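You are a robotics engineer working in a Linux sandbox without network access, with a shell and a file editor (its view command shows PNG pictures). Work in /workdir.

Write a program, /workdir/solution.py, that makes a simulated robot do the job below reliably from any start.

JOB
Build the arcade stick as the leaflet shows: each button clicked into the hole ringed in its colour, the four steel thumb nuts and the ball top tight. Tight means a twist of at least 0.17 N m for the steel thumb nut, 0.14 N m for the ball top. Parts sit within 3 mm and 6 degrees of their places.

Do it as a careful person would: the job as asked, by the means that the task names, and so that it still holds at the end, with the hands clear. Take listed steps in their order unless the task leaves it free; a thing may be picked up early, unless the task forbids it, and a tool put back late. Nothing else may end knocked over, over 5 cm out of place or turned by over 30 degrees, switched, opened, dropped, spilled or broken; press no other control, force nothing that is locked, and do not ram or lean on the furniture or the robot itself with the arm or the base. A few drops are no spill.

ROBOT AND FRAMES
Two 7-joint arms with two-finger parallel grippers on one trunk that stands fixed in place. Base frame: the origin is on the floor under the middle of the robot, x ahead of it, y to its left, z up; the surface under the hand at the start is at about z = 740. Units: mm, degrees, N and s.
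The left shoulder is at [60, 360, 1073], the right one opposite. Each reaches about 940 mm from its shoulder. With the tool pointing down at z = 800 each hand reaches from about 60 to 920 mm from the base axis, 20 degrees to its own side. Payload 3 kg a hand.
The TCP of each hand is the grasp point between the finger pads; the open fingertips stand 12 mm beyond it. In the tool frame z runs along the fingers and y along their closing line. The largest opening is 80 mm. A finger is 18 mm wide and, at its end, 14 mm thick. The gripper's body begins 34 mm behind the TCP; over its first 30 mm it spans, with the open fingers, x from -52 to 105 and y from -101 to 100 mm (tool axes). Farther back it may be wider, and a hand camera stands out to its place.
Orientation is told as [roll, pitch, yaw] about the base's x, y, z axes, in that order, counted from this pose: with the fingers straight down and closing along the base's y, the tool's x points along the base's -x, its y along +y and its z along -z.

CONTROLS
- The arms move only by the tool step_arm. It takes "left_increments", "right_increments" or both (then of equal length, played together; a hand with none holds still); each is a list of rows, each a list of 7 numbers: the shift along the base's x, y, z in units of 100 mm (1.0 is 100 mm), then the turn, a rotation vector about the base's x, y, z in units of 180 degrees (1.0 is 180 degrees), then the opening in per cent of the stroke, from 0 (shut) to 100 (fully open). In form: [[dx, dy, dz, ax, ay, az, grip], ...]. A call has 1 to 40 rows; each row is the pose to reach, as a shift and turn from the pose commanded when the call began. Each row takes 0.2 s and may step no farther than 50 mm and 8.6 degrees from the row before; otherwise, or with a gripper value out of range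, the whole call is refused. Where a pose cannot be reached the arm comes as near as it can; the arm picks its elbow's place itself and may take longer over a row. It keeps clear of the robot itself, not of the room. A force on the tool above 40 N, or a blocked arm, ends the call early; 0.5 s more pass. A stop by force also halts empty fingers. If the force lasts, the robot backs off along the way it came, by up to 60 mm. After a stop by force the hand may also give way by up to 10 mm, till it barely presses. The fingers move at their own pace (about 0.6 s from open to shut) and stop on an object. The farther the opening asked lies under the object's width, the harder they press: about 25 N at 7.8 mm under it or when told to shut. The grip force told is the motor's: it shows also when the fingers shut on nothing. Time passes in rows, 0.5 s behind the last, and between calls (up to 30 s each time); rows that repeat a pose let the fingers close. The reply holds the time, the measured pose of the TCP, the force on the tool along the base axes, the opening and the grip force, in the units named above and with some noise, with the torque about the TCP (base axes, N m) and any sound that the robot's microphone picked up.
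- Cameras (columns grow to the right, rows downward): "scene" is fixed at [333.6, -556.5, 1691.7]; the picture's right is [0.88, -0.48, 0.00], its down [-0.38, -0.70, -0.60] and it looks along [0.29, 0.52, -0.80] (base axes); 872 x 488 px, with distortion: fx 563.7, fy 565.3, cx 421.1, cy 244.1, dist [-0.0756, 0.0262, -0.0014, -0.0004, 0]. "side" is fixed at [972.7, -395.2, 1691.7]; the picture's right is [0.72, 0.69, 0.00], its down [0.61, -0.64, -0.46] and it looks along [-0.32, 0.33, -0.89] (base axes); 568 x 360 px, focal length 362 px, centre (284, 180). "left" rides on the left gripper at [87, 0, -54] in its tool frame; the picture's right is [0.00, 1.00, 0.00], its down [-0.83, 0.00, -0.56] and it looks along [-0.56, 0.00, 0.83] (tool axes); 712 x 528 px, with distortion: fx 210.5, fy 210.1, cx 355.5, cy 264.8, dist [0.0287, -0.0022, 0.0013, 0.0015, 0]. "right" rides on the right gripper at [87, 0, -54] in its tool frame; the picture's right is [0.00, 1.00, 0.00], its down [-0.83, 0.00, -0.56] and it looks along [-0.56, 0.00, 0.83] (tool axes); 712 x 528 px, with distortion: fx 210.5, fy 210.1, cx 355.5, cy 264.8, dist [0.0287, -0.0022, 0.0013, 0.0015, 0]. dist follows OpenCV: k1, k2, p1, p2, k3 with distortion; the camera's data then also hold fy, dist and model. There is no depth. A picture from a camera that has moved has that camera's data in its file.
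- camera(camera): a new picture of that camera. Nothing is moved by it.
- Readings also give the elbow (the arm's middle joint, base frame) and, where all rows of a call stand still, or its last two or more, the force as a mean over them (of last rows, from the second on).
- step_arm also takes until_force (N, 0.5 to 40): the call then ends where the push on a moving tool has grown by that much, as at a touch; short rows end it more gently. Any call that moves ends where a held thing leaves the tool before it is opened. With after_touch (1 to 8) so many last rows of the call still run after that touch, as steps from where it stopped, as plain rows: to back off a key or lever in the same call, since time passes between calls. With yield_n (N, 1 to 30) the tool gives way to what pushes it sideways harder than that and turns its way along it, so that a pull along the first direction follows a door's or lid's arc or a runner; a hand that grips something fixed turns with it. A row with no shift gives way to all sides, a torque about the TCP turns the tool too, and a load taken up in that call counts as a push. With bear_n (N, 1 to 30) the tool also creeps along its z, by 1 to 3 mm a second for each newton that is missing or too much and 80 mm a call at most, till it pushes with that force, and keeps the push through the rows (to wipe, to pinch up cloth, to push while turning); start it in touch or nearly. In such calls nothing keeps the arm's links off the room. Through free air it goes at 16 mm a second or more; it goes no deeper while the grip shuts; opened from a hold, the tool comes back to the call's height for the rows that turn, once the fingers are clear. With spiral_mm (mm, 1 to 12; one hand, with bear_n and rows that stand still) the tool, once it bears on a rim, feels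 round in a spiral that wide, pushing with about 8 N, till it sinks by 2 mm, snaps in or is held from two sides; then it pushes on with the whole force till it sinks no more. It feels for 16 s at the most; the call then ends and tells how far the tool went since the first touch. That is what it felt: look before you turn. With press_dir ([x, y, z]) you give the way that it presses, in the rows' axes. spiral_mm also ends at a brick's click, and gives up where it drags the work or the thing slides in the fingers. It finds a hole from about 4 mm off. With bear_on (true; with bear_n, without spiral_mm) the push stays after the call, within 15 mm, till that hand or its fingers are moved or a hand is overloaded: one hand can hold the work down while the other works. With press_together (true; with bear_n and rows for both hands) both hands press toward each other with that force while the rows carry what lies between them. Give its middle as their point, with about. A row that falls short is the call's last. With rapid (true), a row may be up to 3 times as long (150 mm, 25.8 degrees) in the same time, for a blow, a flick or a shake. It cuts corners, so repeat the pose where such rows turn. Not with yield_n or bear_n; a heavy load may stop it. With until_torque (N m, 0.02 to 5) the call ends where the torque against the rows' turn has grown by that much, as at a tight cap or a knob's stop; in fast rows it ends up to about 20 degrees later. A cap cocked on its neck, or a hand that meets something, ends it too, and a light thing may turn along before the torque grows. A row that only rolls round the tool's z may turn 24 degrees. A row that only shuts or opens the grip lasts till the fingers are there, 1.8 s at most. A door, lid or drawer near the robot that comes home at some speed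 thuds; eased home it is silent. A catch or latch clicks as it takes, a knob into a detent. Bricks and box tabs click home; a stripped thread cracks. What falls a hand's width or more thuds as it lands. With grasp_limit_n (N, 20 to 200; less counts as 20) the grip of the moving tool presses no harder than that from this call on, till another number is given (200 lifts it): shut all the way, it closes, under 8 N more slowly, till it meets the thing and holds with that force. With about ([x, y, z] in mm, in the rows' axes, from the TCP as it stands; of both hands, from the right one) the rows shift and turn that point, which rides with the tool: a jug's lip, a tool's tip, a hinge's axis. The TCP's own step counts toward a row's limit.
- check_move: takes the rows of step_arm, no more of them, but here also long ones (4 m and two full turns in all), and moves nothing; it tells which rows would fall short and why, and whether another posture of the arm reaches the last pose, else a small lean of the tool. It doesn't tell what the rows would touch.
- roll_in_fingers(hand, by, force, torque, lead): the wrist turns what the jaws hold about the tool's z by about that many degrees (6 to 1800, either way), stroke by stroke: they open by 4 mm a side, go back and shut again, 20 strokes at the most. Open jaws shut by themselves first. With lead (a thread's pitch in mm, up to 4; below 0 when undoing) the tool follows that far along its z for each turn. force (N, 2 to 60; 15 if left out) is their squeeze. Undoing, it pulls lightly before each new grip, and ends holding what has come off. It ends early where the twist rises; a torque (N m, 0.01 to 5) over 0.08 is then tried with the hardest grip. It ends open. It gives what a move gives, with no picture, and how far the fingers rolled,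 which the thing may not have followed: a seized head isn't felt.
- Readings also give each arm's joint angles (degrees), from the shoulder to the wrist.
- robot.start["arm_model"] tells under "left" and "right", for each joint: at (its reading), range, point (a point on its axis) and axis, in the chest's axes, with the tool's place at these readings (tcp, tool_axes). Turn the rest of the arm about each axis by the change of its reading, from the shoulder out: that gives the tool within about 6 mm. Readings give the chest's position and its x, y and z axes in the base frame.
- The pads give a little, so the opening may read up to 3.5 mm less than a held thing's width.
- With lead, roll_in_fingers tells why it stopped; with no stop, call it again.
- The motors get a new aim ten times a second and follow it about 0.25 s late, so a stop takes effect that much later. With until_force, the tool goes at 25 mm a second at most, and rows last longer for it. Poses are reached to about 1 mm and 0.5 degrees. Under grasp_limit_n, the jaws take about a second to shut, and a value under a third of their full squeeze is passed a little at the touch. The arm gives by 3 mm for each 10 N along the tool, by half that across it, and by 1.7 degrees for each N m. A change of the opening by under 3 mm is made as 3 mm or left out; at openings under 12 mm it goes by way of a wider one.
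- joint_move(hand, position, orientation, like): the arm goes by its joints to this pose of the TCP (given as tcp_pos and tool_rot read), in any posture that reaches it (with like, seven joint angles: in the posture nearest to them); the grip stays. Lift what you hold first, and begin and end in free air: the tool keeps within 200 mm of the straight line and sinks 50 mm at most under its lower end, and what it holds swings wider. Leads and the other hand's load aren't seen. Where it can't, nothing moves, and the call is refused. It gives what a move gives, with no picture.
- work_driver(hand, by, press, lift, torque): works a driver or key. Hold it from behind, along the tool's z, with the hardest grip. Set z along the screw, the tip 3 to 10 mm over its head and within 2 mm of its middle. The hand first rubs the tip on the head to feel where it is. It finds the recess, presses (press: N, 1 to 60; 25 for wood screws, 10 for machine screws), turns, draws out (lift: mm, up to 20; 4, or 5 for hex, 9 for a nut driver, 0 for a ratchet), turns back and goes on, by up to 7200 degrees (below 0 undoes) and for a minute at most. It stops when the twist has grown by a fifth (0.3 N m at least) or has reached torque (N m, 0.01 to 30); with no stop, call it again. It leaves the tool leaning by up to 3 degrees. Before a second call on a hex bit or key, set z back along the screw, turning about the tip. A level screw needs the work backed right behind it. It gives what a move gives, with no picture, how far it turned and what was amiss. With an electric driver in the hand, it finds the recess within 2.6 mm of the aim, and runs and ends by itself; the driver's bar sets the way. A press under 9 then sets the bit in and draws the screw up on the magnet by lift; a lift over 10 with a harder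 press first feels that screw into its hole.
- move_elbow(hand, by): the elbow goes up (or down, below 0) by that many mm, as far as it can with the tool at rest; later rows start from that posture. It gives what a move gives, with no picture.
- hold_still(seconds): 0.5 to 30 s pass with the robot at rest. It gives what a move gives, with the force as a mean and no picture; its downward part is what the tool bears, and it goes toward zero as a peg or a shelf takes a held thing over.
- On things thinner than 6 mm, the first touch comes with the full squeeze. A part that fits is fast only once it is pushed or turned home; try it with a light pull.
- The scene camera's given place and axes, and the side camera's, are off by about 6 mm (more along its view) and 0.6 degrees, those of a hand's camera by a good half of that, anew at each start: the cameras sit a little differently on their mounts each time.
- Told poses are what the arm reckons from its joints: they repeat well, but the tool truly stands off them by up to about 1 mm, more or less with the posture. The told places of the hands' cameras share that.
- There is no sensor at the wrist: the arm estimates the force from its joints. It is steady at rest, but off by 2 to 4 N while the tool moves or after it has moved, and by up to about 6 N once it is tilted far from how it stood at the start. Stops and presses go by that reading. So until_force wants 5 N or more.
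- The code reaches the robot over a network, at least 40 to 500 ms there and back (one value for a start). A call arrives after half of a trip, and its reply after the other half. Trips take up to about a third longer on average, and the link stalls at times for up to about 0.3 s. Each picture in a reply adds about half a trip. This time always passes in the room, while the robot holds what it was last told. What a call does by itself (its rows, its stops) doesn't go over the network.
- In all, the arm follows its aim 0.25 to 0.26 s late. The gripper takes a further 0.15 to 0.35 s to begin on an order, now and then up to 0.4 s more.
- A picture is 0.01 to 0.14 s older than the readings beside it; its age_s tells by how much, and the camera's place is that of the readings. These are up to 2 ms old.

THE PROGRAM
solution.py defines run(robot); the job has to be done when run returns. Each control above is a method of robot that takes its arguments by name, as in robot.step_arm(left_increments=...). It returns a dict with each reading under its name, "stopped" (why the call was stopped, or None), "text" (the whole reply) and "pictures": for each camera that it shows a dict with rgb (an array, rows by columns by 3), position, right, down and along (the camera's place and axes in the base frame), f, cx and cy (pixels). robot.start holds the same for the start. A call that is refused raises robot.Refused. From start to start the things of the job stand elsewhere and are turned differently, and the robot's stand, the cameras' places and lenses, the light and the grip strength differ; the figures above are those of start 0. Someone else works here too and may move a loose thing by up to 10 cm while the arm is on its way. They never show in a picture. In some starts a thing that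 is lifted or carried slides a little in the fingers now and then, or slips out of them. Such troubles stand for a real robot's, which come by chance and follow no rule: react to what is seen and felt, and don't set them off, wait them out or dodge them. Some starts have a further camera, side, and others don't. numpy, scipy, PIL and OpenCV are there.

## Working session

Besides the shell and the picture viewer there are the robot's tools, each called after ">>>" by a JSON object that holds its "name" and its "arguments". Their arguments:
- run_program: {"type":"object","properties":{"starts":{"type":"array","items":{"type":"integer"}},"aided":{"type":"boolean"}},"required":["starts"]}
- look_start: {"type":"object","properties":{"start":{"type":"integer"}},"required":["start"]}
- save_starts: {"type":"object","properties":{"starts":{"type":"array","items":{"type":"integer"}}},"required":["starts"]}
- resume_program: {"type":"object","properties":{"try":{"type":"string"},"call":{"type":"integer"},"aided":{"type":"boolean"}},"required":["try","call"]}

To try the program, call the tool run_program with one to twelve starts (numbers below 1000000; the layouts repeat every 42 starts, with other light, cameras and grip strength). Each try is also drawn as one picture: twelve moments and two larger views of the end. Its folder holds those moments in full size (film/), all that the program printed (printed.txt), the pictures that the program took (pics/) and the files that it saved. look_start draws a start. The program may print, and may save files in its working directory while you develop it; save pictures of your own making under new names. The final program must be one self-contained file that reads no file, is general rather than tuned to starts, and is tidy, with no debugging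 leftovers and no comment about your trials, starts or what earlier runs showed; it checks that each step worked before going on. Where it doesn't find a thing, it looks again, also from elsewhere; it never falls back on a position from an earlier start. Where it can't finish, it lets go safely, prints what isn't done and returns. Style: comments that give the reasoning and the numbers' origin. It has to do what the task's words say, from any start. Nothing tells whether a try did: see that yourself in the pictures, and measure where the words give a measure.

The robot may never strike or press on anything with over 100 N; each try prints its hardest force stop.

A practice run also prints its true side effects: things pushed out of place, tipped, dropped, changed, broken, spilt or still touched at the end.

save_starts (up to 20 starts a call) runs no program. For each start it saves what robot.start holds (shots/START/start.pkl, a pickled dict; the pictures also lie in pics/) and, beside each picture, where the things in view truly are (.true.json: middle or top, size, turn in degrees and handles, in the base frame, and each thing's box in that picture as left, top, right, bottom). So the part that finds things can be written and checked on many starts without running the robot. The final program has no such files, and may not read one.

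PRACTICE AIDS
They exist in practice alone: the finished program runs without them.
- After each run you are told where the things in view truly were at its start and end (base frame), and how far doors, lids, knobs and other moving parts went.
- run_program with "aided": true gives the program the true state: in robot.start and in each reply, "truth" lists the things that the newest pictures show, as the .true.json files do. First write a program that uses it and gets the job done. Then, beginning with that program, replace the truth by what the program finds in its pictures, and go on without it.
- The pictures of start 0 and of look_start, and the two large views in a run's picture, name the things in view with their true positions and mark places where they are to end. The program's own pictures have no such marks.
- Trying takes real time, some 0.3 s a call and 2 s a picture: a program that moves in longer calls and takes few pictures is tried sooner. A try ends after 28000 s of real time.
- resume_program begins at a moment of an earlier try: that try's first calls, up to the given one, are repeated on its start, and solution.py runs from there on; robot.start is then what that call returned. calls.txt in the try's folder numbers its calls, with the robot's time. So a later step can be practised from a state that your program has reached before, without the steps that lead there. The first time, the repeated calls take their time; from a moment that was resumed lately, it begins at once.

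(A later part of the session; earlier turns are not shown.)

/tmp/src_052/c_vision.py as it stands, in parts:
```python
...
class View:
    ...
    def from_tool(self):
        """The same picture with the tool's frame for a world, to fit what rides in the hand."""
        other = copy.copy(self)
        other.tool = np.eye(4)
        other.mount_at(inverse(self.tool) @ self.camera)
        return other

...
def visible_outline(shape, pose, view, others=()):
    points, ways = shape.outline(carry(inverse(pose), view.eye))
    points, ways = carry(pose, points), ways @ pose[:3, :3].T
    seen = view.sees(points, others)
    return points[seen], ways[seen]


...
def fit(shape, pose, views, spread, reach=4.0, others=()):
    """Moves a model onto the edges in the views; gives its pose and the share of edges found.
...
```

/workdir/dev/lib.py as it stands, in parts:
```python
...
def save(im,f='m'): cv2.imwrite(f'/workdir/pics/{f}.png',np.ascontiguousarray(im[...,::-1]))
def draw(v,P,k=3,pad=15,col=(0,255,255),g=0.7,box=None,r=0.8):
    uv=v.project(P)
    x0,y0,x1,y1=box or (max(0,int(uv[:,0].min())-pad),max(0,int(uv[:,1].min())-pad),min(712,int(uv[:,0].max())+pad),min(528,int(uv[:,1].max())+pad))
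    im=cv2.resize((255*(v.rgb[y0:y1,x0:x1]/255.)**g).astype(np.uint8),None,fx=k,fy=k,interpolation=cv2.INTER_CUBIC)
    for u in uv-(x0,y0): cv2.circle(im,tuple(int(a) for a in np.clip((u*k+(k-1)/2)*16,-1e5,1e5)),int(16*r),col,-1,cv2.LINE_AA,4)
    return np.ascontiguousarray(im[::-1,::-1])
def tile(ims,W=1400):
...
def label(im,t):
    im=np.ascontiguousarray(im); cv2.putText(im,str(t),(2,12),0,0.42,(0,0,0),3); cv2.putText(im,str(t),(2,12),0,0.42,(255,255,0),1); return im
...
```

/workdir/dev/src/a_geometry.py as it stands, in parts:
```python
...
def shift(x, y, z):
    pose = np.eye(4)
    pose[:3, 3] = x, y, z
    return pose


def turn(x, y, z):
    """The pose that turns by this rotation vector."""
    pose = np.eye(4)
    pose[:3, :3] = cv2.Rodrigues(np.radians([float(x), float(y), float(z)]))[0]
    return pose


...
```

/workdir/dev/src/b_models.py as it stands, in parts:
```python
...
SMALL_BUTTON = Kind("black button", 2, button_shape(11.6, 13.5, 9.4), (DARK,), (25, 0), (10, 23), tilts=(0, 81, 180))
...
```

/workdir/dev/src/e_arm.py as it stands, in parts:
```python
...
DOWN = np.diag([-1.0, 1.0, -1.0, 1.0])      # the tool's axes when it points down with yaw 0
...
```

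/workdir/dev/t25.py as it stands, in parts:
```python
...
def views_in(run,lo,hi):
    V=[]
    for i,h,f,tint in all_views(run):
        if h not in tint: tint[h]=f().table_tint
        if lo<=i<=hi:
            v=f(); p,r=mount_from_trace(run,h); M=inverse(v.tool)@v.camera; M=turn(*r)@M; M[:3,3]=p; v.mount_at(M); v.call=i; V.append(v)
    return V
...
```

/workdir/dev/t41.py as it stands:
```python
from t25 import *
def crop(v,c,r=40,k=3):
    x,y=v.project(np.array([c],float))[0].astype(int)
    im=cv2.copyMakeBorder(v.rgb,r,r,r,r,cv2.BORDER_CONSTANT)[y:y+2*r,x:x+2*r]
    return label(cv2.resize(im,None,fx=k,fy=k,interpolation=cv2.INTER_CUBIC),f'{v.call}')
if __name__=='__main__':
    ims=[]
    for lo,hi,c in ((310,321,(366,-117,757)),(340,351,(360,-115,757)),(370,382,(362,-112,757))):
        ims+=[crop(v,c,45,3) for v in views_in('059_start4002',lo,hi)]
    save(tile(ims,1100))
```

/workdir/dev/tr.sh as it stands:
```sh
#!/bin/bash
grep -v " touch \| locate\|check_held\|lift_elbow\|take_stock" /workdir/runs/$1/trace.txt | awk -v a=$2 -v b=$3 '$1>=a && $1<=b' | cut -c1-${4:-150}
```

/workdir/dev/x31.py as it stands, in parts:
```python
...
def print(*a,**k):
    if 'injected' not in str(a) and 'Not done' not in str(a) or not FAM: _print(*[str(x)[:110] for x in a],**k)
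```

```bash
cd /workdir/dev; cat t47.py; cat t25.py; cat st.py rp.py | head -70; cat src/c_vision.py
```

```text
from t41 import *
run=sys.argv[1]; V=views_in(run,int(sys.argv[2]),int(sys.argv[3]))
save((255*(tile([label(cv2.resize(v.rgb[100:528,156:556][::-1,::-1],None,fx=0.93,fy=0.93),v.call) for v in V],1500)/255.)**0.7).astype(np.uint8))
from t16 import *
def views_in(run,lo,hi):
    V=[]
    for i,h,f,tint in all_views(run):
        if h not in tint: tint[h]=f().table_tint
        if lo<=i<=hi:
            v=f(); p,r=mount_from_trace(run,h); M=inverse(v.tool)@v.camera; M=turn(*r)@M; M[:3,3]=p; v.mount_at(M); v.call=i; V.append(v)
    return V
def shots(V,parts,known,k=3):
    return [label(draw(v,visible_outline(p.shape,p.pose,v,known)[0],k=k,pad=12,r=0.6),f'{v.call} {p.score:.2f}') for p in parts for v in best_views(V,p,known)]
if __name__=='__main__':
  ims=[]
  for run,lo,hi,kind,c in (('049_start43',58,86,BOARD,(595,100.4)),('049_start46',83,110,BOARD,(595,100)),('049_start51',58,86,BOARD,(595,100.3)),('049_start45',627,634,BUTTONS[BLUE],(590,47))):
    V=views_in(run,lo,hi); known=[Part(CASE,upright(*c,740,-90))]
    if kind is not BOARD: known.append(Part(PANEL,upright(*c,786,-90)))
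    t0=time.time(); P=find_parts(V,[kind],known,True); print(run,len(V),f'{time.time()-t0:.1f}s',[(p.middle,pp(p.pose),round(p.score,2)) for p in P])
    ims+=shots(V,P,known)
  save(tile(ims))
from t25 import *
ALL={k.name:k for k in KINDS+[LEAFLET,PANEL_REST]}
class Fake:
    Refused=RuntimeError
    def __init__(s,start): s.start=start
def state(name):
    d=pickle.load(open(f'/workdir/dev/states/{name}.pkl','rb')); j=Job(Fake(d['start']))
    for k in ('built','fixtures','loose'): setattr(j,k,[Part(ALL[n],p,s) for n,p,s in d[k]])
    j.bare,j.turning_x=d['bare'],d['turning_x']
    for a in j.arms: a.can_follow=lambda p:True
    j.hand_over_to=j.park=lambda a:None
    return j
"""replays a run offline with the current source up to a call; leaves the job in JOB"""
import sys,os,glob,subprocess
def replay(run,upto,extra='x31.py',hook=None):
    s=''.join(open(f).read() for f in sorted(glob.glob('/workdir/dev/src/*.py')))
    s+=open('/workdir/dev/debug.py').read().replace("exec(open('/workdir/dev/traces.py').read())",open('/workdir/dev/traces.py').read())+'\nRESUME=(None,0)\n'
    if extra: s+=open('/workdir/dev/'+extra).read()
    os.chdir('/workdir/runs/'+run); G={'__name__':'sol'}; import types; m=types.ModuleType('sol'); sys.modules['sol']=m; G=m.__dict__; exec(compile(s,'sol','exec'),G); os.chdir('/workdir/dev')
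    init=G['Job'].__init__
    def keep(j,r): init(j,r); G['JOB']=j
    G['Job'].__init__=keep
    if hook: hook(G)
    G['run'](None,'/workdir/runs/'+run,upto); return G
def dump(G,name):
    import pickle; j=G['JOB']
    pickle.dump(dict(built=[(p.kind.name,p.pose,p.score) for p in j.built],fixtures=[(p.kind.name,p.pose,p.score) for p in j.fixtures],loose=[(p.kind.name,p.pose,p.score) for p in j.loose],bare=j.bare,turning_x=j.turning_x,start=G['TAPE'].start),open(f'/workdir/dev/states/{name}.pkl','wb'))
if __name__=='__main__':
    os.makedirs('/workdir/dev/states',exist_ok=True)
    G=replay(sys.argv[1],int(sys.argv[2]),None if len(sys.argv)>3 else 'x31.py'); print(G['TRACE'][-1][:200]); dump(G,f'{sys.argv[1]}_{sys.argv[2]}')


# ---------------------------------------------------------------- pictures

def camera_pose(picture):
    pose = shift(*picture["position"])
    pose[:3, :3] = Rotation.from_matrix(np.array([picture[k] for k in ("right", "down", "along")]).T).as_matrix()
    return pose


def tints(image):
    """Logarithms of red over green, of blue over green, and of green: shade changes only the last."""
    logs = np.log(image + 4)
    return logs[..., 0] - logs[..., 1], logs[..., 2] - logs[..., 1], logs[..., 1]


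class View:
    """One picture of a hand's camera, with the tool's pose and opening at that moment."""

    def __init__(self, picture, tool, mount, opening, table_tint=None):
        self.rgb, self.tool, self.opening = np.ascontiguousarray(picture["rgb"]), tool, opening
        self.focus = np.array([picture["f"], picture.get("fy", picture["f"])], float)
        self.centre = np.array([picture["cx"], picture["cy"]]) - 0.5    # told from the pixel's corner
        self.lens = np.array(picture.get("dist", np.zeros(5)), float)
        self.image = cv2.GaussianBlur(self.rgb.astype(np.float32), (0, 0), 0.6)
        self.fingers = finger_shape(opening)
        self.mount_at(mount)
        self.table_tint = self.commonest_tint() if table_tint is None else table_tint

    def mount_at(self, mount):
        self.camera = self.tool @ mount
        self.eye = self.camera[:3, 3]

    def from_tool(self):
        """The same picture with the tool's frame for a world, to fit what rides in the hand."""
        other = copy.copy(self)
        other.tool = np.eye(4)
        other.mount_at(inverse(self.tool) @ self.camera)
        return other

    def project(self, points):
        local = (points - self.eye) @ self.camera[:3, :3]
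        depth = np.maximum(local[..., 2], 1e-3)
        x, y = local[..., 0] / depth, local[..., 1] / depth
        k1, k2, p1, p2 = self.lens[:4]
        square = np.minimum(x * x + y * y, 9)       # beyond the picture the lens's model folds back
        radial = 1 + k1 * square + k2 * square ** 2
        return self.centre + self.focus * np.stack([x * radial + 2 * p1 * x * y + p2 * (square + 2 * x * x),
                                                    y * radial + 2 * p2 * x * y + p1 * (square + 2 * y * y)], -1)

    def rays(self, pixels):
        matrix = np.array([[self.focus[0], 0, self.centre[0]], [0, self.focus[1], self.centre[1]], [0, 0, 1]])
        flat = cv2.undistortPoints(np.asarray(pixels, float).reshape(-1, 1, 2), matrix, self.lens)[:, 0]
        return unit(np.hstack([flat, np.ones((len(flat), 1))])) @ self.camera[:3, :3].T

    def commonest_tint(self):
        """The tint that most of the table top straight under the camera has."""
        points = grid(np.arange(0, 200, 5.0), np.arange(-150, 150, 5.0), [TABLE_Z]) + [*self.eye[:2], 0]
        red, blue, _ = tints(self.sample(self.project(points[self.sees(points)])))
        samples = np.stack([red, blue], 1)
        alike = np.abs(samples[:, None] - samples).max(2) < 0.02
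        return np.median(samples[alike[alike.sum(1).argmax()]], axis=0)

    def colours(self):
        """Each pixel's kind of colour, judged against the table, which cancels light and cast."""
        red, blue, green = tints(cv2.GaussianBlur(self.image, (0, 0), 0.6))
        red, blue = red - self.table_tint[0], blue - self.table_tint[1]
        height, width = red.shape
        pixels = grid(np.arange(1.5, height, 4), np.arange(1.5, width, 4))[:, ::-1]
        covered = ~self.sees(self.eye + 1000 * self.rays(pixels), grow=1.5)
        covered = cv2.resize(covered.reshape(len(np.arange(1.5, height, 4)), -1).astype(np.uint8), (width, height))
        plain = (np.abs(red) < 0.03) & (np.abs(blue) < 0.03) & (covered == 0)
        light = green - np.percentile(green[plain] if plain.sum() > 2000 else green, 65)
        black = (light < -1.3) | ((light < -0.55) & (blue > 0.04))      # shadows keep the table's tint
        return np.select([covered > 0, red > 0.45, blue < -0.6, blue - red > 0.5, black,
                          blue > 0.04, (red > 0.08) & (blue < -0.1)],
                         [UNSEEN, RED, YELLOW, BLUE, DARK, PALE, WOOD], TABLE).astype(np.uint8)

    def colours_at(self, points):
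        height, width = self.colours.shape
        pixels = np.clip(self.project(points) + 0.5, 0, [width - 1, height - 1]).astype(int)
        return self.colours[pixels[..., 1], pixels[..., 0]]         # the picture's border is UNSEEN

    def inside(self, pixels, border):
        height, width = self.rgb.shape[:2]
        return ((pixels[..., 0] > border) & (pixels[..., 0] < width - 1 - border)
                & (pixels[..., 1] > border) & (pixels[..., 1] < height - 1 - border))

    def sees(self, points, others=(), grow=1.0):
        """Which points lie in the picture, hidden neither by the gripper nor by the other parts."""
        seen = self.inside(self.project(points), 6)
        for shape, pose in [(self.fingers, self.tool)] + [(part.shape, part.pose) for part in others]:
            back = inverse(pose)
            seen &= ~shape.hides(carry(back, points), carry(back, self.eye), grow if shape is self.fingers else -0.3)
        return seen

    def sample(self, pixels, image=None):
        image = self.image if image is None else image
        flat = pixels.reshape(len(pixels), -1, 2).astype(np.float32)
        values = cv2.remap(image, flat, None, cv2.INTER_LINEAR, borderMode=cv2.BORDER_REPLICATE)
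        return values.reshape(pixels.shape[:-1] + image.shape[2:])

    def normals(self, points, ways):
        """The pixels of a curve, and the directions across it in the picture."""
        pixels = self.project(points)
        along = unit(self.project(points + 0.05 * ways) - pixels)
        return pixels, np.stack([along[:, 1], -along[:, 0]], 1)

    def edge_offsets(self, pixels, normals, reach):
        """How far across the curve the clearest edge lies (pixels), and its contrast."""
        steps = np.arange(-reach - 0.75, reach + 0.76, 0.25)
        across = pixels[:, None] + steps[None, :, None] * normals[:, None]
        along = 0.8 * np.stack([-normals[:, 1], normals[:, 0]], 1)[:, None]
        profile = (self.sample(across - along) + self.sample(across) + self.sample(across + along)) / 3
        contrast, steps = np.linalg.norm(profile[:, 4:] - profile[:, :-4], axis=2), steps[2:-2]
        before, middle, after = contrast[:, :-2], contrast[:, 1:-1], contrast[:, 2:]
        # Of two edges the nearer one wins, unless the farther is much the clearer.
        merit = np.where((middle >= before) & (middle > after), middle, 0) / (1 + (steps[1:-1] / reach) ** 2)
        pick = np.arange(len(pixels)), merit.argmax(1)
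        bend = np.minimum(before[pick] - 2 * middle[pick] + after[pick], -1e-6)
        offsets = steps[1:-1][pick[1]] + 0.125 * (before[pick] - after[pick]) / bend
        return offsets, np.where(merit[pick] > 0, middle[pick], 0)


def visible_outline(shape, pose, view, others=()):
    points, ways = shape.outline(carry(inverse(pose), view.eye))
    points, ways = carry(pose, points), ways @ pose[:3, :3].T
    seen = view.sees(points, others)
    return points[seen], ways[seen]


def edge_strengths(shape, pose, view, shifts, others=(), across=0.7):
    """For each shift of a model and each point of its outline, from 0 to 1, how much the picture changes across it."""
    points, ways = visible_outline(shape, pose, view, others)
    if len(points) == 0:
        return np.zeros((len(shifts), 0))
    aside, pixels = across * view.normals(points, ways)[1], view.project(points + shifts[:, None])
    contrast = np.linalg.norm(view.sample(pixels + aside) - view.sample(pixels - aside), axis=2)
    return contrast / (contrast + 20)


def slide(shape, pose, views, reach, others=()):
    """Tries level shifts of a model up to reach (mm) and takes the one with most edges under it."""
    shifts = grid(span(-reach, reach, 1.2), span(-reach, reach, 1.2), [0.0])
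    merit = sum(edge_strengths(shape, pose, view, shifts, others).sum(1) for view in views)
    return shift(*shifts[np.argmax(merit - 1e-3 * np.linalg.norm(shifts, axis=1))]) @ pose


EDGE_CONTRAST = 5.0     # grey levels a pixel; the grain stays under half of it
PER_DEGREE = np.array([1, 1, 1, *[math.pi / 180] * 3])


def edge_rows(shape, pose, view, reach, pivot, others=()):
    """A row for each point of a model's outline: the pixels that it goes across itself for each mm
    of shift and each degree of turn about pivot, the pixels to the edge, and the edge's weight."""
    points, ways = visible_outline(shape, pose, view, others)
    if len(points) == 0:
        return np.zeros((0, 8))
    pixels, normals = view.normals(points, ways)
    offset, contrast = view.edge_offsets(pixels, normals, reach)
    per_mm = np.stack([((view.project(points + 0.1 * axis) - pixels) * normals).sum(1) / 0.1 for axis in np.eye(3)], 1)
    return np.column_stack([np.hstack([per_mm, np.cross(points - pivot, per_mm)]) * PER_DEGREE,
                            offset, np.where(contrast > EDGE_CONTRAST, contrast / (contrast + 15), 0)])


def solve(rows, spread, moved, reach):
    """Least squares, with Cauchy's weights against wrong edges, for unknowns that lie within about
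    spread of where they began and have moved so far. Gives the next step and the share of edges found."""
    slopes, offsets, weights = rows[:, :-2], rows[:, -2], rows[:, -1]
    step, scale, firmness = 0 * moved, max(0.35, reach / 4), np.maximum(spread, 1e-4) ** -2
    for _ in range(8):
        trust = weights / (1 + ((offsets - slopes @ step) / scale) ** 2) / (2 * scale) ** 2
        step = np.linalg.solve(slopes.T @ (trust[:, None] * slopes) + np.diag(firmness),
                               slopes.T @ (trust * offsets) - moved * firmness)
    return step, np.sum((weights > 0) & (np.abs(offsets - slopes @ step) < 0.8)) / max(len(rows), 1)


def nudged(pose, step):
    return shift(*pose[:3, 3] + step[:3]) @ turn(*step[3:]) @ shift(*-pose[:3, 3]) @ pose


def fit(shape, pose, views, spread, reach=4.0, others=()):
    """Moves a model onto the edges in the views; gives its pose and the share of edges found.

    spread: how far it may be off in x, y, z and about x, y, z (base axes). reach: in pixels.
    """
    moved = np.zeros(6)
    for width in np.geomspace(reach, 1.5, 6):
        rows = np.vstack([edge_rows(shape, pose, view, width, pose[:3, 3], others) for view in views])
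        step, found = solve(rows, spread, moved, width)
        pose, moved = nudged(pose, step), moved + step
    return pose, found
```

```bash
cd /workdir/dev; cat src/d_find.py
```

```text
# ---------------------------------------------------------------- finding things

CELL = 2.0
MAP_X, MAP_Y = np.arange(200, 1080, CELL), np.arange(-660, 660, CELL)


class Plan:
    """What the views show of level slices over the table, cell by cell."""

    def __init__(self, views):
        self.views, self.slices = views, {}

    def slice(self, height):
        """The colour that each view sees at each cell; beyond 62 degrees from plumb it sees too poorly."""
        if height not in self.slices:
            layers = np.full((len(self.views), len(MAP_X), len(MAP_Y)), UNSEEN, np.uint8)
            cells = grid(MAP_X, MAP_Y, [TABLE_Z + height])
            for layer, view in zip(layers, self.views):
                near = np.linalg.norm(cells[:, :2] - view.eye[:2], axis=1) < 1.9 * (view.eye[2] - TABLE_Z - height)
                layer.ravel()[near] = view.colours_at(cells[near])
            self.slices[height] = layers
        return self.slices[height]

    def share(self, colours, heights):
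        """Per cell, the share of sightings with one of these colours; a body fills all its heights."""
        shares = []
        for height in heights:
            layers = self.slice(height)
            shares.append(np.isin(layers, colours).sum(0) / np.maximum((layers != UNSEEN).sum(0), 1))
        return np.min(shares, axis=0).astype(np.float32)


def spots(share, ground, length, width, count, last_y):
    """The places and yaws at which a rectangle (with no width: a disc) is filled in the map
    share, and has the map ground around it."""
    rim = float(np.clip(0.25 * length, 6, 14))
    half = int((math.hypot(length, width or 0) / 2 + 1.5 * rim) / CELL)
    x, y = np.meshgrid(*[np.arange(-half, half + 1) * CELL] * 2, indexing="ij")
    best, best_yaw = np.full(share.shape, -1, np.float32), np.zeros(share.shape, np.float32)
    for yaw in np.arange(0, 180, min(15.0, 900 / length)) if width else [0.0]:
        cos, sin = math.cos(math.radians(yaw)), math.sin(math.radians(yaw))
        beyond = (np.maximum(np.abs(x * cos + y * sin) - length / 2, np.abs(y * cos - x * sin) - width / 2)
                  if width else np.hypot(x, y) - length / 2)
        inner, outer = beyond < 0, (beyond > CELL) & (beyond < rim)
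        match = cv2.filter2D(share, -1, inner / inner.sum()) * (0.1 + cv2.filter2D(ground, -1, outer / outer.sum()))
        best_yaw[match > best] = yaw
        best = np.maximum(best, match)
    found, best[:, MAP_Y > last_y] = [], -1
    while len(found) < count and best.max() > 0.15:
        i, j = np.unravel_index(best.argmax(), best.shape)
        found.append((MAP_X[i], MAP_Y[j], float(best_yaw[i, j])))
        cv2.circle(best, (int(j), int(i)), int(0.6 * max(width or length, 22) / CELL), -1.0, -1)
    return found


def body_points(part):
    """Points whose hull is the part's coloured body."""
    length, width = part.kind.size
    if width:
        return carry(part.pose, grid([-length / 2, 0, length / 2], [-width / 2, 0, width / 2], part.kind.levels))
    return carry(part.pose, part.shape.cloud)


def best_views(views, part, others=()):
    """Up to three views that see the most of a part from nearest by."""
    points = body_points(part)
    points, ranked = points[::1 + len(points) // 40], []
    for view in views:
        seen = view.sees(points, others).mean()
        if seen > 0.4:
            ranked.append(((np.linalg.norm(view.eye - part.pose[:3, 3]) + gap(view.camera, part.pose)) / seen, view))
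    ranked.sort(key=lambda pair: pair[0])
    return [view for cost, view in ranked[:3] if cost < 2 * ranked[0][0]]


def filling(any_colour, main_colour):
    """How well a part's colours fill a patch, from their shares of it; the main one has to make up 40 %."""
    return np.minimum(any_colour, 2.5 * main_colour)


def colour_match(part, view, others):
    """How well the part's colour fills its outline in a view and ends there, from 0 to 1."""
    pixels = np.clip(view.project(body_points(part)), -2000, 2000)
    outside = np.ones(view.colours.shape, np.uint8)
    cv2.fillConvexPoly(outside, cv2.convexHull(np.round(16 * pixels).astype(np.int32)), 0, shift=4)
    away, depth = cv2.distanceTransform(outside, cv2.DIST_L2, 3), np.linalg.norm(part.pose[:3, 3] - view.eye)

    def colours_in(mask):
        rows, columns = (indices[::1 + mask.sum() // 1000] for indices in np.nonzero(mask))
        if others and len(rows):
            seen = view.sees(view.eye + depth * view.rays(np.stack([columns, rows], 1)), others)
            rows, columns = rows[seen], columns[seen]
        return view.colours[rows, columns]

    body = colours_in((cv2.dilate(outside, np.ones((3, 3))) == 0) & (view.colours != UNSEEN))
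    around = colours_in((away > 2) & (away < 5) & (view.colours != UNSEEN))
    if len(body) < 12 or len(around) < 12:
        return 0.0
    main = part.kind.colours[0]
    filled = filling(np.isin(body, part.kind.colours).mean(), np.mean(body == main))
    blends_in = any(other.kind in FLOORS and other.kind.colours[0] == main and other.covers(part.middle) for other in others)
    return float(filled * (0.75 if blends_in else 1 - 0.6 * np.mean(around == main)))


def board_merit(views):
    """A function that rates poses of the board by the blue on it and beside it. Seen from the
    front its two sockets are not blue; its back is blue all over."""
    face, rim = grid(span(-37, 37, 7), span(-15, 15, 7), [1.7]), rectangle(-42, 42, -20, 20, 1.7)[0]
    sockets = np.concatenate([grid(span(-18, 18, 6), [-12.5], [10]), grid([13, 19], [5, 13], [12])])
    bare = np.min([solid.distance(face) for solid in BOARD.shape.solids[1:]], axis=0) > 2
    points, beside = np.concatenate([face, rim, sockets]), np.full(len(rim), -1 / len(rim))
    front = np.concatenate([bare / bare.sum(), beside, np.full(len(sockets), -0.4 / len(sockets))])
    back = np.concatenate([np.full(len(face), 1 / len(face)), beside, np.zeros(len(sockets))])
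    maps = [cv2.GaussianBlur((view.colours == BLUE).astype(np.float32), (0, 0), 1.0) for view in views]

    def merit(turns, places):
        moved, total = points @ turns.transpose(0, 2, 1) + places[:, None], 0
        for view, blue in zip(views, maps):
            facing = np.sum((view.eye - places) * turns[:, :, 2], axis=1, keepdims=True) > 0
            total += np.sum(view.sample(view.project(moved), blue) * np.where(facing, front, back), axis=1)
        return total
    return merit


def board_pose(place, views, fallen):
    """On the tray's rails the board lies any way round and askew by up to 35 degrees; after a fall
    it may lie anyhow. From each first guess, a cloud of random poses is drawn in on its best."""
    merit, chance, found = board_merit(views), np.random.default_rng(0), []
    rolls, askew, loose = (range(0, 360, 60), 180, 2) if fallen else ([0], 35, 1)
    for yaw, roll in itertools.product(range(0, 360, 45), rolls):
        middle, spread = np.array([*place, yaw, 0, roll]), np.diag([12.0, 12, 5 * loose, 15, 13 * loose, 13 * loose]) ** 2
        for _ in range(12):
            tries = chance.multivariate_normal(middle, spread, 400)
            tries[:, 4:] = np.clip(tries[:, 4:], [-askew, roll - askew], [askew, roll + askew])
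            merits = merit(Rotation.from_euler("ZYX", tries[:, 3:], degrees=True).as_matrix(), tries[:, :3])
            best = tries[np.argsort(-merits)[:50]]
            middle, spread = best.mean(0), 1.3 * np.cov(best.T)
        found.append((merits.max(), *middle))
    _, x, y, z, yaw, pitch, roll = max(found)
    return upright(x, y, z, yaw) @ turn(0, pitch, 0) @ turn(roll, 0, 0)


def examine(kind, pose, views, reach=6.0, others=()):
    """Fits a kind of part near a pose, and scores how much it looks like one."""
    views = best_views(views, Part(kind, pose), others)
    if not views:
        return Part(kind, pose, 0.0)
    toppled = tilt_of(pose) > 10 and kind is not BALL
    tilts = (toppled or kind in (BOARD, WASHER)) and len(views) > 1     # these two may lie askew on the tray
    spread = (reach, reach, 8, 15, 15) if tilts else (reach, reach, 0.5, 0.1, 0.1)
    spread += (8 if kind.size[1] or toppled else 0,)
    pose = slide(kind.shape, pose, views, reach, others)
    if kind.size[1] or tilts:
        pose, _ = fit(kind.shape, pose, views, spread, 14 if toppled and kind is LEVER else 8, others)
    if kind is BOARD:       # its outline is the same after a half turn, its sockets are not
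        both = np.array([pose, pose @ turn(0, 0, 180)])
        pose = both[board_merit(views)(both[:, :3, :3], both[:, :3, 3]).argmax()]
    part = Part(kind, fit(kind.shape, pose, views, spread, 3, others)[0])
    # The arm's own errors keep the views from agreeing to a pixel, so each is scored with some slack.
    edges = [fit(kind.shape, part.pose, [view], (0.7, 0.7, 0.7, 0.3, 0.3, 0.3), 2, others)[1] for view in views]
    colours = [colour_match(part, view, others) for view in views]
    part.score = float(np.median(edges) * np.median(colours))
    return part


def last_y(known):
    """Beyond the panel's place, to the case's left, stands other people's work with boards of its own."""
    return next((part.pose[1, 3] + 430 for part in known if part.kind is CASE), math.inf)


def board_guesses(plan, known, fallen):
    heights = (*BOARD.feet, 25, 35, 45) if fallen else BOARD.feet
    blue = np.max([plan.share((BLUE,), [height]) for height in heights], axis=0)
    for x, y, _ in spots(blue, np.ones_like(blue), 70, 0, 3 + fallen, last_y(known)):   # two may be the blue buttons
        place = x, y, TABLE_Z + (22 if fallen else 12)
        views = best_views(plan.views, Part(BOARD, upright(*place)), [] if fallen else known)
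        if views:
            yield board_pose(place, views, fallen)


def guesses(kind, plan, known):
    """Poses at which the plan has the colours and size of this kind of part, standing as it was laid out."""
    if kind is BOARD:
        yield from board_guesses(plan, known, False)
        return
    if kind is WASHER:      # on its peg it may hang at a slant, and half under the board
        for tray, yaw in itertools.product([part for part in known if part.kind is TRAY], range(0, 360, 90)):
            yield tray.pose @ upright(*WASHER_PEG, yaw) @ shift(0, 0, -4) @ turn(15, 0, 0)
    for foot in kind.feet:
        levels = [foot + level for level in kind.levels]
        nearby = cv2.blur(plan.share(kind.colours[:1], levels[-1:]), (int(kind.size[0] / 8),) * 2)
        share = np.minimum(plan.share(kind.colours, levels), 3 * nearby)
        ground = np.max([plan.share((TABLE, WOOD)[:1 if kind is TRAY else 2], [level]) for level in levels], axis=0)
        for x, y, yaw in spots(share, ground, *kind.size, kind.count + (2 if kind.size[1] else 8), last_y(known)):
            pose = upright(x, y, TABLE_Z + foot, yaw)
            yield pose
            if kind in (CASE, PANEL, TRAY):
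                yield pose @ turn(0, 0, 180)


def likely_tiles(kind, plan, known):
    """The tiles of 20 mm that show a kind's colour over their floor, with that floor's height."""
    @functools.cache
    def shows(height):
        shares = (cv2.blur(plan.share(colours, [height]), (4, 4)) for colours in (kind.colours, kind.colours[:1]))
        return cv2.dilate(filling(*shares), np.ones((10, 10)))

    near_table = cv2.blur(plan.share((TABLE, WOOD), [0]), (40, 40)) > 0.3
    for i, j in grid(np.arange(0, len(MAP_X), 10), np.arange(0, len(MAP_Y), 10)):
        x, y, floor = MAP_X[i], MAP_Y[j], floor_under(known, MAP_X[i], MAP_Y[j])
        heights = [2 * round((floor - TABLE_Z + level) / 2) for level in kind.levels]
        if (near_table[i, j] or floor > TABLE_Z) and y < last_y(known) and max(shows(z)[i, j] for z in heights) > 0.7:
            yield x, y, floor


def fallen_guesses(kind, plan, known):
    """Poses of a part that has fallen. On the panel a pale one hardly stands out by its colour, so
    each way that it can lie is slid over all likely tiles, and rated by its edges and its colour.
    The best are kept for each way and each floor."""
    if kind is BOARD:
        return list(board_guesses(plan, known, True))
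    lies = [kind.shape.laid(turn(0, 0, yaw) @ turn(tilt, 0, 0)) for tilt in kind.tilts
            for yaw in (range(0, 360, 24) if tilt % 180 else range(0, 90, 15) if kind.size[1] else [0])]
    shifts, tries = grid(span(-10, 10, 1.7), span(-10, 10, 1.7), [0.0]), collections.defaultdict(list)
    body = kind.shape.cloud[::1 + len(kind.shape.cloud) // 30]
    for place in likely_tiles(kind, plan, known):
        screens = [part for part in known if part.kind in (CASE, PANEL)]
        views = best_views(plan.views, Part(kind, shift(*place)), screens)
        for way, lie in enumerate(lies) if len(views) > 1 else []:      # one view alone is easily fooled
            pose = shift(*place) @ lie
            strengths = np.hstack([edge_strengths(kind.shape, pose, view, shifts, across=1.0) for view in views])
            seen = np.array([view.colours_at(carry(pose, body) + shifts[:, None]) for view in views])
            filled = filling(np.isin(seen, kind.colours).mean((0, 2)), np.mean(seen == kind.colours[0], axis=(0, 2)))
            merit = strengths.sum(1) / (strengths.shape[1] + 30) * filled ** 2
            part = Part(kind, shift(*shifts[merit.argmax()]) @ pose, merit.max())
            if not any(coincide(part, other) for other in known):
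                tries[way, place[2]].append(part)
    return [part.pose for found in tries.values() for part in sorted(found, key=lambda part: -part.score)[:1 + 20 // len(lies)]]


def is_sunk(part, known):
    """Whether it would reach into the table or the case's floor: the lever's box looks the same upside down."""
    floor = floor_under([other for other in known if other.kind is CASE], *part.middle[:2])
    return carry(part.pose, part.shape.cloud)[:, 2].min() < floor - 5


def turned_about(part, views, known, screens):
    """A part that has come to rest against something may lie at any slant and height. So from where
    its middle was found it is fitted in turns 22.5 degrees apart; gives the ones that fit best."""
    kind, views, fits = part.kind, best_views(views, part, screens), []
    if len(views) < 2:
        return []
    for tilt, roll in itertools.product(span(0, 180, 22.5), span(0, 67.5, 22.5) if kind.size[1] else [0]):
        for yaw in np.linspace(0, 360, max(1, round(16 * math.sin(math.radians(tilt)))), endpoint=False):
            pose = upright(*part.middle, yaw) @ turn(tilt, 0, 0) @ turn(0, 0, roll) @ shift(*-kind.shape.cloud.mean(0))
            if not is_sunk(Part(kind, shift(0, 0, 10) @ pose), known):
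                pose = slide(kind.shape, pose, views, kind.size[0] / 8, screens)
                fits.append(fit(kind.shape, pose, views, (6, 6, 6, 15, 15, 15), kind.size[0] / 4, screens))
    return [pose for pose, _ in sorted(fits, key=lambda pair: -pair[1])[:10]]


def overlaps(part, other):
    """Whether two findings claim the same place. As laid out only the tray and the panel's rest carry
    things, and the board may cover the washer."""
    if {TRAY, PANEL_REST} & {part.kind, other.kind} or {part.kind, other.kind} == {BOARD, WASHER}:
        return False
    return part.covers(other.pose[:3, 3]) or other.covers(part.pose[:3, 3])


def coincide(part, other):
    """Fallen parts may lie on any others but not in them, and what is seen on the leaflet is only a picture."""
    if other.kind is LEAFLET:
        return other.covers(part.middle)
    if other.kind is PANEL and part.kind is WASHER:     # a dark hole in its ring looks much like it
        return np.linalg.norm(carry(inverse(other.pose), part.middle)[:2] - BIG_HOLES, axis=1).min() < 6
    if other.kind in (*FLOORS, PANEL_REST):
        return False
    nearest = np.linalg.norm(carry(other.pose, other.shape.cloud) - part.middle, axis=1).min()
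    apart = (part.middle - other.middle)[:2 if part.kind.colours[0] == other.kind.colours[0] else 3]
    return nearest < 4 or np.linalg.norm(apart) < 15


GOOD_SCORE = 0.4


def find_fallen(kind, plan, known, screens):
    """Findings of a part that may lie anyhow. Where the likeliest spots fit poorly, all slants are tried there."""
    def findings(poses, reach):
        parts = [examine(kind, pose, plan.views, reach, screens) for pose in poses]
        parts = [part for part in parts if not any(coincide(part, other) for other in known) and not is_sunk(part, known)]
        return sorted(parts, key=lambda part: -part.score)

    found = left = findings([*guesses(kind, plan, known), *fallen_guesses(kind, plan, known)], 4 + kind.size[0] / 25)
    for _ in range(2 if len(kind.tilts) > 1 else 0):
        if left and left[0].score > 0.2 and max(part.score for part in found) < 0.65:
            slanted = findings(turned_about(left[0], plan.views, known, screens), 1.2)
            found = found + [part for part in slanted if part.score > left[0].score + 0.04]    # more freedom fits better anyway
            left = [part for part in left if np.linalg.norm(part.middle - left[0].middle) > kind.size[0]]
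    return found


def resembles(part, other):
    return part.kind is other.kind and np.linalg.norm(part.middle - other.middle) < 10 and tilt_of(inverse(other.pose) @ part.pose) < 40


def distinctness(part, findings, clash):
    """A finding counts for less where another kind fits too: from straight above, a button has the ball's outline."""
    return part.score - 0.5 * max((other.score for other in findings if other.kind is not part.kind and clash(part, other)), default=0)


def find_parts(views, kinds, known=(), fallen=False, ghosts=(), least=GOOD_SCORE):
    """The best findings of these kinds, no more than the kit has, clear of the known parts.
    ghosts: earlier findings that have proved false."""
    plan, parts, clash = Plan(views), list(known), coincide if fallen else overlaps
    for group in ([CASE], [PANEL], [TRAY, BOARD], KINDS[4:]):       # first those that hide others
        screens, findings = [part for part in parts if part.kind in (CASE, PANEL, BOARD)], []
        for kind in [kind for kind in group if kind in kinds]:
            if fallen and kind not in FLOORS:
                findings += find_fallen(kind, plan, parts, screens)
            else:
                poses = [pose for pose in guesses(kind, plan, parts) if not any(overlaps(Part(kind, pose), other) for other in parts)]
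                findings += [examine(kind, pose, views, 4 + kind.size[0] / 25, screens) for pose in poses]
        for part in findings:
            part.score *= 0.6 ** sum(resembles(part, ghost) for ghost in ghosts)
        findings = [part for part in findings if part.score > least]
        for part in sorted(findings, key=lambda part: -distinctness(part, findings, clash)):
            wanted = sum(other.kind is part.kind for other in parts) < part.kind.count
            if wanted and not any(clash(part, other) for other in parts):
                parts.append(part)
    return parts[len(known):]


def rolled(ball, yaw, tilt):
    """The pose of the ball with its middle where it is, and its flat turned this far from straight down."""
    return upright(*carry(ball.pose, BALL_MIDDLE * UP), yaw) @ turn(tilt, 0, 0) @ shift(0, 0, -BALL_MIDDLE)


def find_hole(ball, views):
    """The ball's pose with its hole, 6 mm wide, where the views show a spot darker than all round it; or None."""
    poses = np.array([rolled(ball, yaw, tilt) for tilt in span(48, 180, 4)
                      for yaw in np.linspace(0, 360, 1 + int(90 * math.sin(math.radians(tilt))), endpoint=False)])
    rings = np.array([[carry(pose, circle(0, 0, 0, radius)[0]) for radius in (1.4, 4.6)] for pose in poses])
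    merits, weights = [], []
    for view in views:
        inner, outer = view.sample(view.project(rings))[..., 0].transpose(1, 0, 2)
        facing = np.sum(unit(poses[:, :3, 3] - view.eye) * poses[:, :3, 2], axis=1)
        merits.append(1 - inner.mean(1) / (np.percentile(outer, 20, axis=1) + 1))
        weights.append(np.maximum(facing - 0.3, 0) * view.sees(poses[:, :3, 3]))
    merit = np.sum(np.multiply(merits, weights), axis=0) / (np.sum(weights, axis=0) + 0.1)
    return poses[merit.argmax()] if merit.max() > 0.15 else None


def find_leaflet(plan, case):
    """The leaflet faces the robot behind the case and leans back by 25 degrees. Its foot is the
    line with table before it and paper behind it."""
    foot = np.roll(plan.share((TABLE,), [0]), 2, axis=0) * np.roll(plan.share((PALE,), [0]), -2, axis=0)
    foot = cv2.blur(foot, (int(LEAFLET.size[1] / CELL), 3))
    foot[:, np.abs(MAP_Y - case.pose[1, 3]) > 150] = foot[MAP_X < case.pose[0, 3] + 100] = 0
    i, j = np.unravel_index(foot.argmax(), foot.shape)
    if foot[i, j] < 0.25:
        return None
    pose = shift(MAP_X[i], MAP_Y[j], TABLE_Z) @ turn(0, -65, 0) @ shift(150, 0, 0)
    views = [view for view in plan.views if view.eye[0] > MAP_X[i] - 350]
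    return Part(LEAFLET, fit(LEAFLET.shape, slide(LEAFLET.shape, pose, views, 15), views, (3, 3, 0, 0, 0, 0.1))[0])


def calibrate(views, case):
    """The true place of a hand's camera in the tool's frame; its told place is several mm off.

    It is fitted to the finger pads and to the case, which lies level and at one spot in all the
    views. The unknowns: the scene's shift and turn in the tool's frame, the case's shift and
    yaw, and for each view the arm's own error.
    """
    def pads(view):
        bare = view.from_tool()
        bare.fingers = Shape([])
        return pad_shape(view.opening), np.eye(4), bare

    # The fingers have several edges side by side, so all shifts are tried before any is refined.
    shifts = grid(*[span(-12, 12, 1)] * 3)
    best = sum(edge_strengths(*pads(view), shifts, across=1.2).sum(1) for view in views).argmax()
    mount = shift(*-shifts[best]) @ inverse(views[0].tool) @ views[0].camera
    for view in views:
        view.mount_at(mount)
    near = [view for view in views if gap(view.camera, case) < 260]
    case = slide(CASE.shape, case, near, 16)
    spread = np.array([3, 3, 3, 0.4, 0.4, 0.4, 8, 8, 1, 2] + [0.3, 0.3, 0.3, 0.1, 0.1, 0.1] * len(near))
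    moved = 0 * spread
    for reach in (6, 5, 4, 3, 2, 2, 1.5, 1.5):
        blocks = [np.insert(edge_rows(*pads(view), reach, 0), [6] * (len(spread) - 6), 0, axis=1) for view in views]
        for k, view in enumerate(near):
            rows = edge_rows(CASE.shape, inverse(view.tool) @ case, view.from_tool(), reach, 0)
            shifts, turns = rows[:, :3] @ view.tool[:3, :3].T, rows[:, 3:6] @ view.tool[:3, :3].T
            yaws = turns[:, 2] + shifts @ np.cross(UP, (view.tool - case)[:3, 3]) * math.pi / 180
            blocks.append(np.column_stack([rows[:, :6], shifts, yaws, np.kron(np.eye(len(near))[k], rows[:, :6]), rows[:, 6:]]))
        moved[10:] = 0
        step, _ = solve(np.vstack(blocks), spread, moved, reach)
        mount, moved = inverse(nudged(np.eye(4), step[:6])) @ mount, moved + step
        case = nudged(case, np.insert(step[6:10], 3, [0, 0]))
        for view in views:
            view.mount_at(mount)
    return mount
```

```bash
cd /workdir/dev; cat > t62.py <<'E'
from t41 import *
run='081_start117'; V=views_in(run,639,647)
ims=[]
for v in V:
    pose=shift(-0.93,0.05,37.6)@turn(0,0,45)@DOWN
    t=v.from_tool(); p,s=fit(SMALL_BUTTON.shape,pose,[t],(0.05,0.05,1,0,0,0),2.5)
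    pts=visible_outline(SMALL_BUTTON.shape,p,t)[0]
    im=draw(t,pts,k=4,pad=18,r=0.6); ims.append(label((255*(im/255.)**0.55).astype(np.uint8),f'{v.call} {s:.2f}')); print(v.call,v.rgb.mean(),s,p[:3,3])
save(tile(ims))
E
python3 t62.py; grep -h "check_held \[" ../runs/081*/trace.txt ../runs/075*/trace.txt | awk '{print $(NF-1), $NF}' | sort -n | head -40 | tr '\n' ';'
```

```text
641 135.67332116814208 0.5074626865671642 [-0.93  0.05 37.54]
644 143.8838268570537 0.3880597014925373 [-0.93  0.05 37.72]
646 142.06554307116104 0.29850746268656714 [-0.93  0.05 37.82]
0.35 w17.4;0.36 w17.4;0.36 w31.9;0.37 w23.3;0.39 w17.2;0.39 w17.4;0.40 w17.4;0.40 w22.7;0.40 w23.2;0.40 w23.3;0.42 w17.1;0.42 w17.2;0.42 w17.2;0.42 w17.2;0.42 w17.2;0.42 w17.3;0.42 w17.4;0.42 w17.4;0.42 w23.3;0.43 w17.3;0.43 w17.4;0.43 w23.3;0.44 w17.2;0.44 w17.2;0.44 w17.3;0.44 w17.3;0.44 w17.4;0.44 w22.9;0.44 w23.1;0.44 w23.1;0.44 w23.3;0.44 w23.3;0.44 w8.8;0.45 w17.2;0.45 w22.7;0.45 w23.0;0.45 w23.0;0.45 w23.0;0.45 w23.1;0.45 w23.2;
```

View /workdir/pics/m.png

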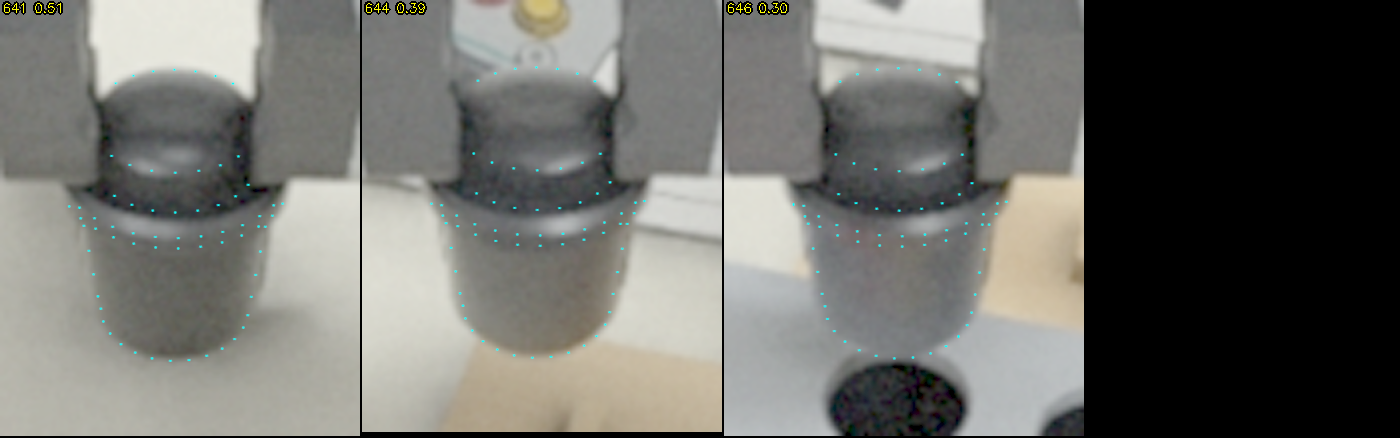

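```bash
cd /workdir/dev; grep -l "has shifted" ../runs/*/printed.txt | xargs grep -c "has shifted"; grep -h "has shifted" ../runs/*/printed.txt | sort | uniq -c; grep -n "TROUBLE" ../runs/081_start115/trace.txt | cut -c1-150
```

```text
../runs/033_start0/printed.txt:1
../runs/039_start5/printed.txt:1
../runs/039_start6/printed.txt:1
../runs/039_start8/printed.txt:1
../runs/049_start48/printed.txt:1
../runs/059_start5005/printed.txt:1
../runs/074_start3001/printed.txt:1
../runs/075_start109/printed.txt:1
../runs/081_start117/printed.txt:6
      6 black button: the black button has shifted in the fingers
      2 panel: the panel has shifted in the fingers
      4 panel: the panel has shifted in the fingers; trying again
      1 sleeve: the sleeve has shifted in the fingers
      1 thumb nut: the thumb nut has shifted in the fingers
112:313 779s put_down TROUBLE the thumb nut has slipped out of the fingers
113:313 779s mount TROUBLE the thumb nut has slipped out of the fingers
181:463 1117s mount TROUBLE the white button has slipped out of the fingers
211:531 1303s mount TROUBLE the white button has slipped out of the fingers
229:582 1445s lower TROUBLE the right arm was stopped on its way: stopped in row 3 (right hand): the force on the tool passed its limit at 50 N (the r
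230:582 1445s mount TROUBLE the right arm was stopped on its way: stopped in row 3 (right hand): the force on the tool passed its limit at 50 N (the r
266:722 1703s lower TROUBLE the white button does not go in
267:722 1703s mount TROUBLE the white button does not go in
308:867 1978s lower TROUBLE the white button does not go in
309:867 1978s mount TROUBLE the white button does not go in
344:1005 2244s lower TROUBLE the white button does not go in
345:1005 2244s mount TROUBLE the white button does not go in
```

```bash
cd /workdir/dev; grep -B4 -A3 "check_held TROUBLE" ../runs/075_start109/trace.txt ../runs/059_start5005/trace.txt -h | cut -c1-150; echo; ./tr.sh 081_start115 445 730 190
```

```text
664 1382s follow (788.4,104.1,745.5) y0.0 t0.0 0.46 True
666 1387s touch left 0.3 (788.3,104.2,777.8) y0.1 t0.2 F[-0.5  0.8 -2.6]  
668 1389s fit_held [ 1.01  0.06 32.05] [-0.12 -0.18  0.06] 0.33 w12.6 f32.4
668 1389s pick ok
671 1394s check_held TROUBLE the sleeve has shifted in the fingers
671 1394s mount TROUBLE the sleeve has shifted in the fingers
676 1407s touch left 13.9 (362.3,39.5,777.9) y-89.9 t0.5 F[ 0.5  0.5 -1. ] stop 
677 1409s put_down ok
--
607 1229s follow (625.4,170.2,766.9) y-0.2 t0.1 0.83 True
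610 1234s touch left 0.3 (626.0,165.4,771.2) y-122.2 t0.3 F[0.6 0.3 0.3]  
612 1236s fit_held [ 3.4  -3.47  4.95] [   0.07    0.27 -122.33] 0.97 w20.0 f23.0
612 1236s pick ok
615 1243s check_held TROUBLE the panel has shifted in the fingers
615 1243s mount TROUBLE the panel has shifted in the fingers
620 1260s touch left 6.7 (627.2,165.5,770.6) y-122.7 t0.4 F[0.6 0.5 0. ] stop 
621 1261s put_down ok

445 1086s lower ok
446 1089s click ok
450 1095s mount ok
451 1095s best_grasp white button mounting=True right cost 2.7 w23.2 at (409.4,-252.0,776.7) y60.0 t0.0 to (576.0,-20.0,804.8) y149.5 t0.0
454 1100s follow (409.6,-251.6,740.1) y-0.0 t0.0 0.97 True
456 1104s follow (409.6,-251.7,739.8) y-0.0 t0.0 0.68 True
461 1111s fit_held [ 1.1  -0.04 37.42] [-0.01 -0.04 60.05] 0.58 w23.0 f42.5
461 1111s pick ok
463 1117s STOP step_arm stopped in row 17 (right hand): the held thing left the tool; the commanded pose is now the measured one
463 1117s mount TROUBLE the white button has slipped out of the fingers
473 1139s recover done
473 1139s best_grasp white button mounting=True none
474 1139s best_grasp white button mounting=False right cost 35.7 w26.4 at (431.1,19.6,772.3) y147.5 t57.9 to (372.8,84.5,759.1) y117.0 t30.4
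477 1173s follow (432.0,19.0,771.8) y-180.0 t0.5 0.71 True
479 1177s follow (431.9,18.7,770.0) y177.3 t1.0 0.84 True
483 1185s pick ok
499 1222s put_down ok
499 1222s best_grasp white button mounting=True none
500 1222s best_grasp white button mounting=False right cost 6.5 w32.2 at (357.2,101.7,761.0) y123.8 t49.3 to (365.9,97.7,765.9) y130.4 t32.7
503 1252s follow (371.5,80.6,754.4) y-155.6 t82.0 0.43 True
505 1256s follow (370.9,79.6,757.4) y39.1 t89.5 0.48 True
510 1264s pick ok
516 1280s put_down ok
517 1280s best_grasp white button mounting=True right cost 2.7 w23.2 at (367.0,96.6,777.0) y105.5 t0.0 to (576.0,-20.0,804.8) y149.5 t0.0
520 1285s follow (364.3,99.9,740.0) y-149.5 t0.0 0.76 True
522 1288s follow (364.4,99.9,740.1) y-149.5 t0.0 0.40 True
527 1296s fit_held [ 0.1  -0.1  37.73] [   0.14    0.1  -104.79] 0.43 w23.0 f42.4
527 1296s pick ok
531 1303s STOP step_arm stopped in row 5 (right hand): the held thing left the tool; the commanded pose is now the measured one
531 1303s mount TROUBLE the white button has slipped out of the fingers
565 1384s search done
565 1384s recover done
567 1418s best_grasp white button mounting=True right cost 2.7 w23.2 at (466.5,-396.3,776.6) y45.0 t0.0 to (575.8,-20.3,805.0) y149.5 t0.0
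570 1423s follow (466.6,-396.0,739.9) y-0.0 t0.0 0.95 True
572 1426s follow (466.5,-396.0,739.9) y-0.0 t0.0 0.68 True
576 1432s fit_held [ 0.28 -0.08 37.43] [-0.    0.02 44.92] 0.45 w23.0 f43.4
576 1432s pick ok
582 1445s STOP step_arm stopped in row 3 (right hand): the force on the tool passed its limit at 50 N (the readings are from after the stop); the commanded pose is now the measured one
582 1445s lower TROUBLE the right arm was stopped on its way: stopped in row 3 (right hand): the force on the tool passed its limit at 50 N (the readings are from after the stop); the comman
582 1445s mount TROUBLE the right arm was stopped on its way: stopped in row 3 (right hand): the force on the tool passed its limit at 50 N (the readings are from after the stop); the comman
588 1461s put_down ok
622 1540s search done
622 1540s recover done
623 1540s best_grasp white button mounting=True left cost 2.7 w23.2 at (364.5,99.2,777.0) y-90.2 t0.0 to (576.1,-20.4,805.0) y-30.5 t0.0
625 1572s follow (364.1,98.0,740.0) y59.8 t0.0 0.83 True
627 1575s follow (364.2,98.1,740.0) y59.8 t0.0 0.57 True
632 1583s fit_held [ 0.11  0.17 37.43] [   0.12    0.25 -149.74] 0.51 w22.7 f43.0
632 1583s pick ok
722 1703s lower TROUBLE the white button does not go in
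722 1703s mount TROUBLE the white button does not go in
728 1719s put_down ok
```

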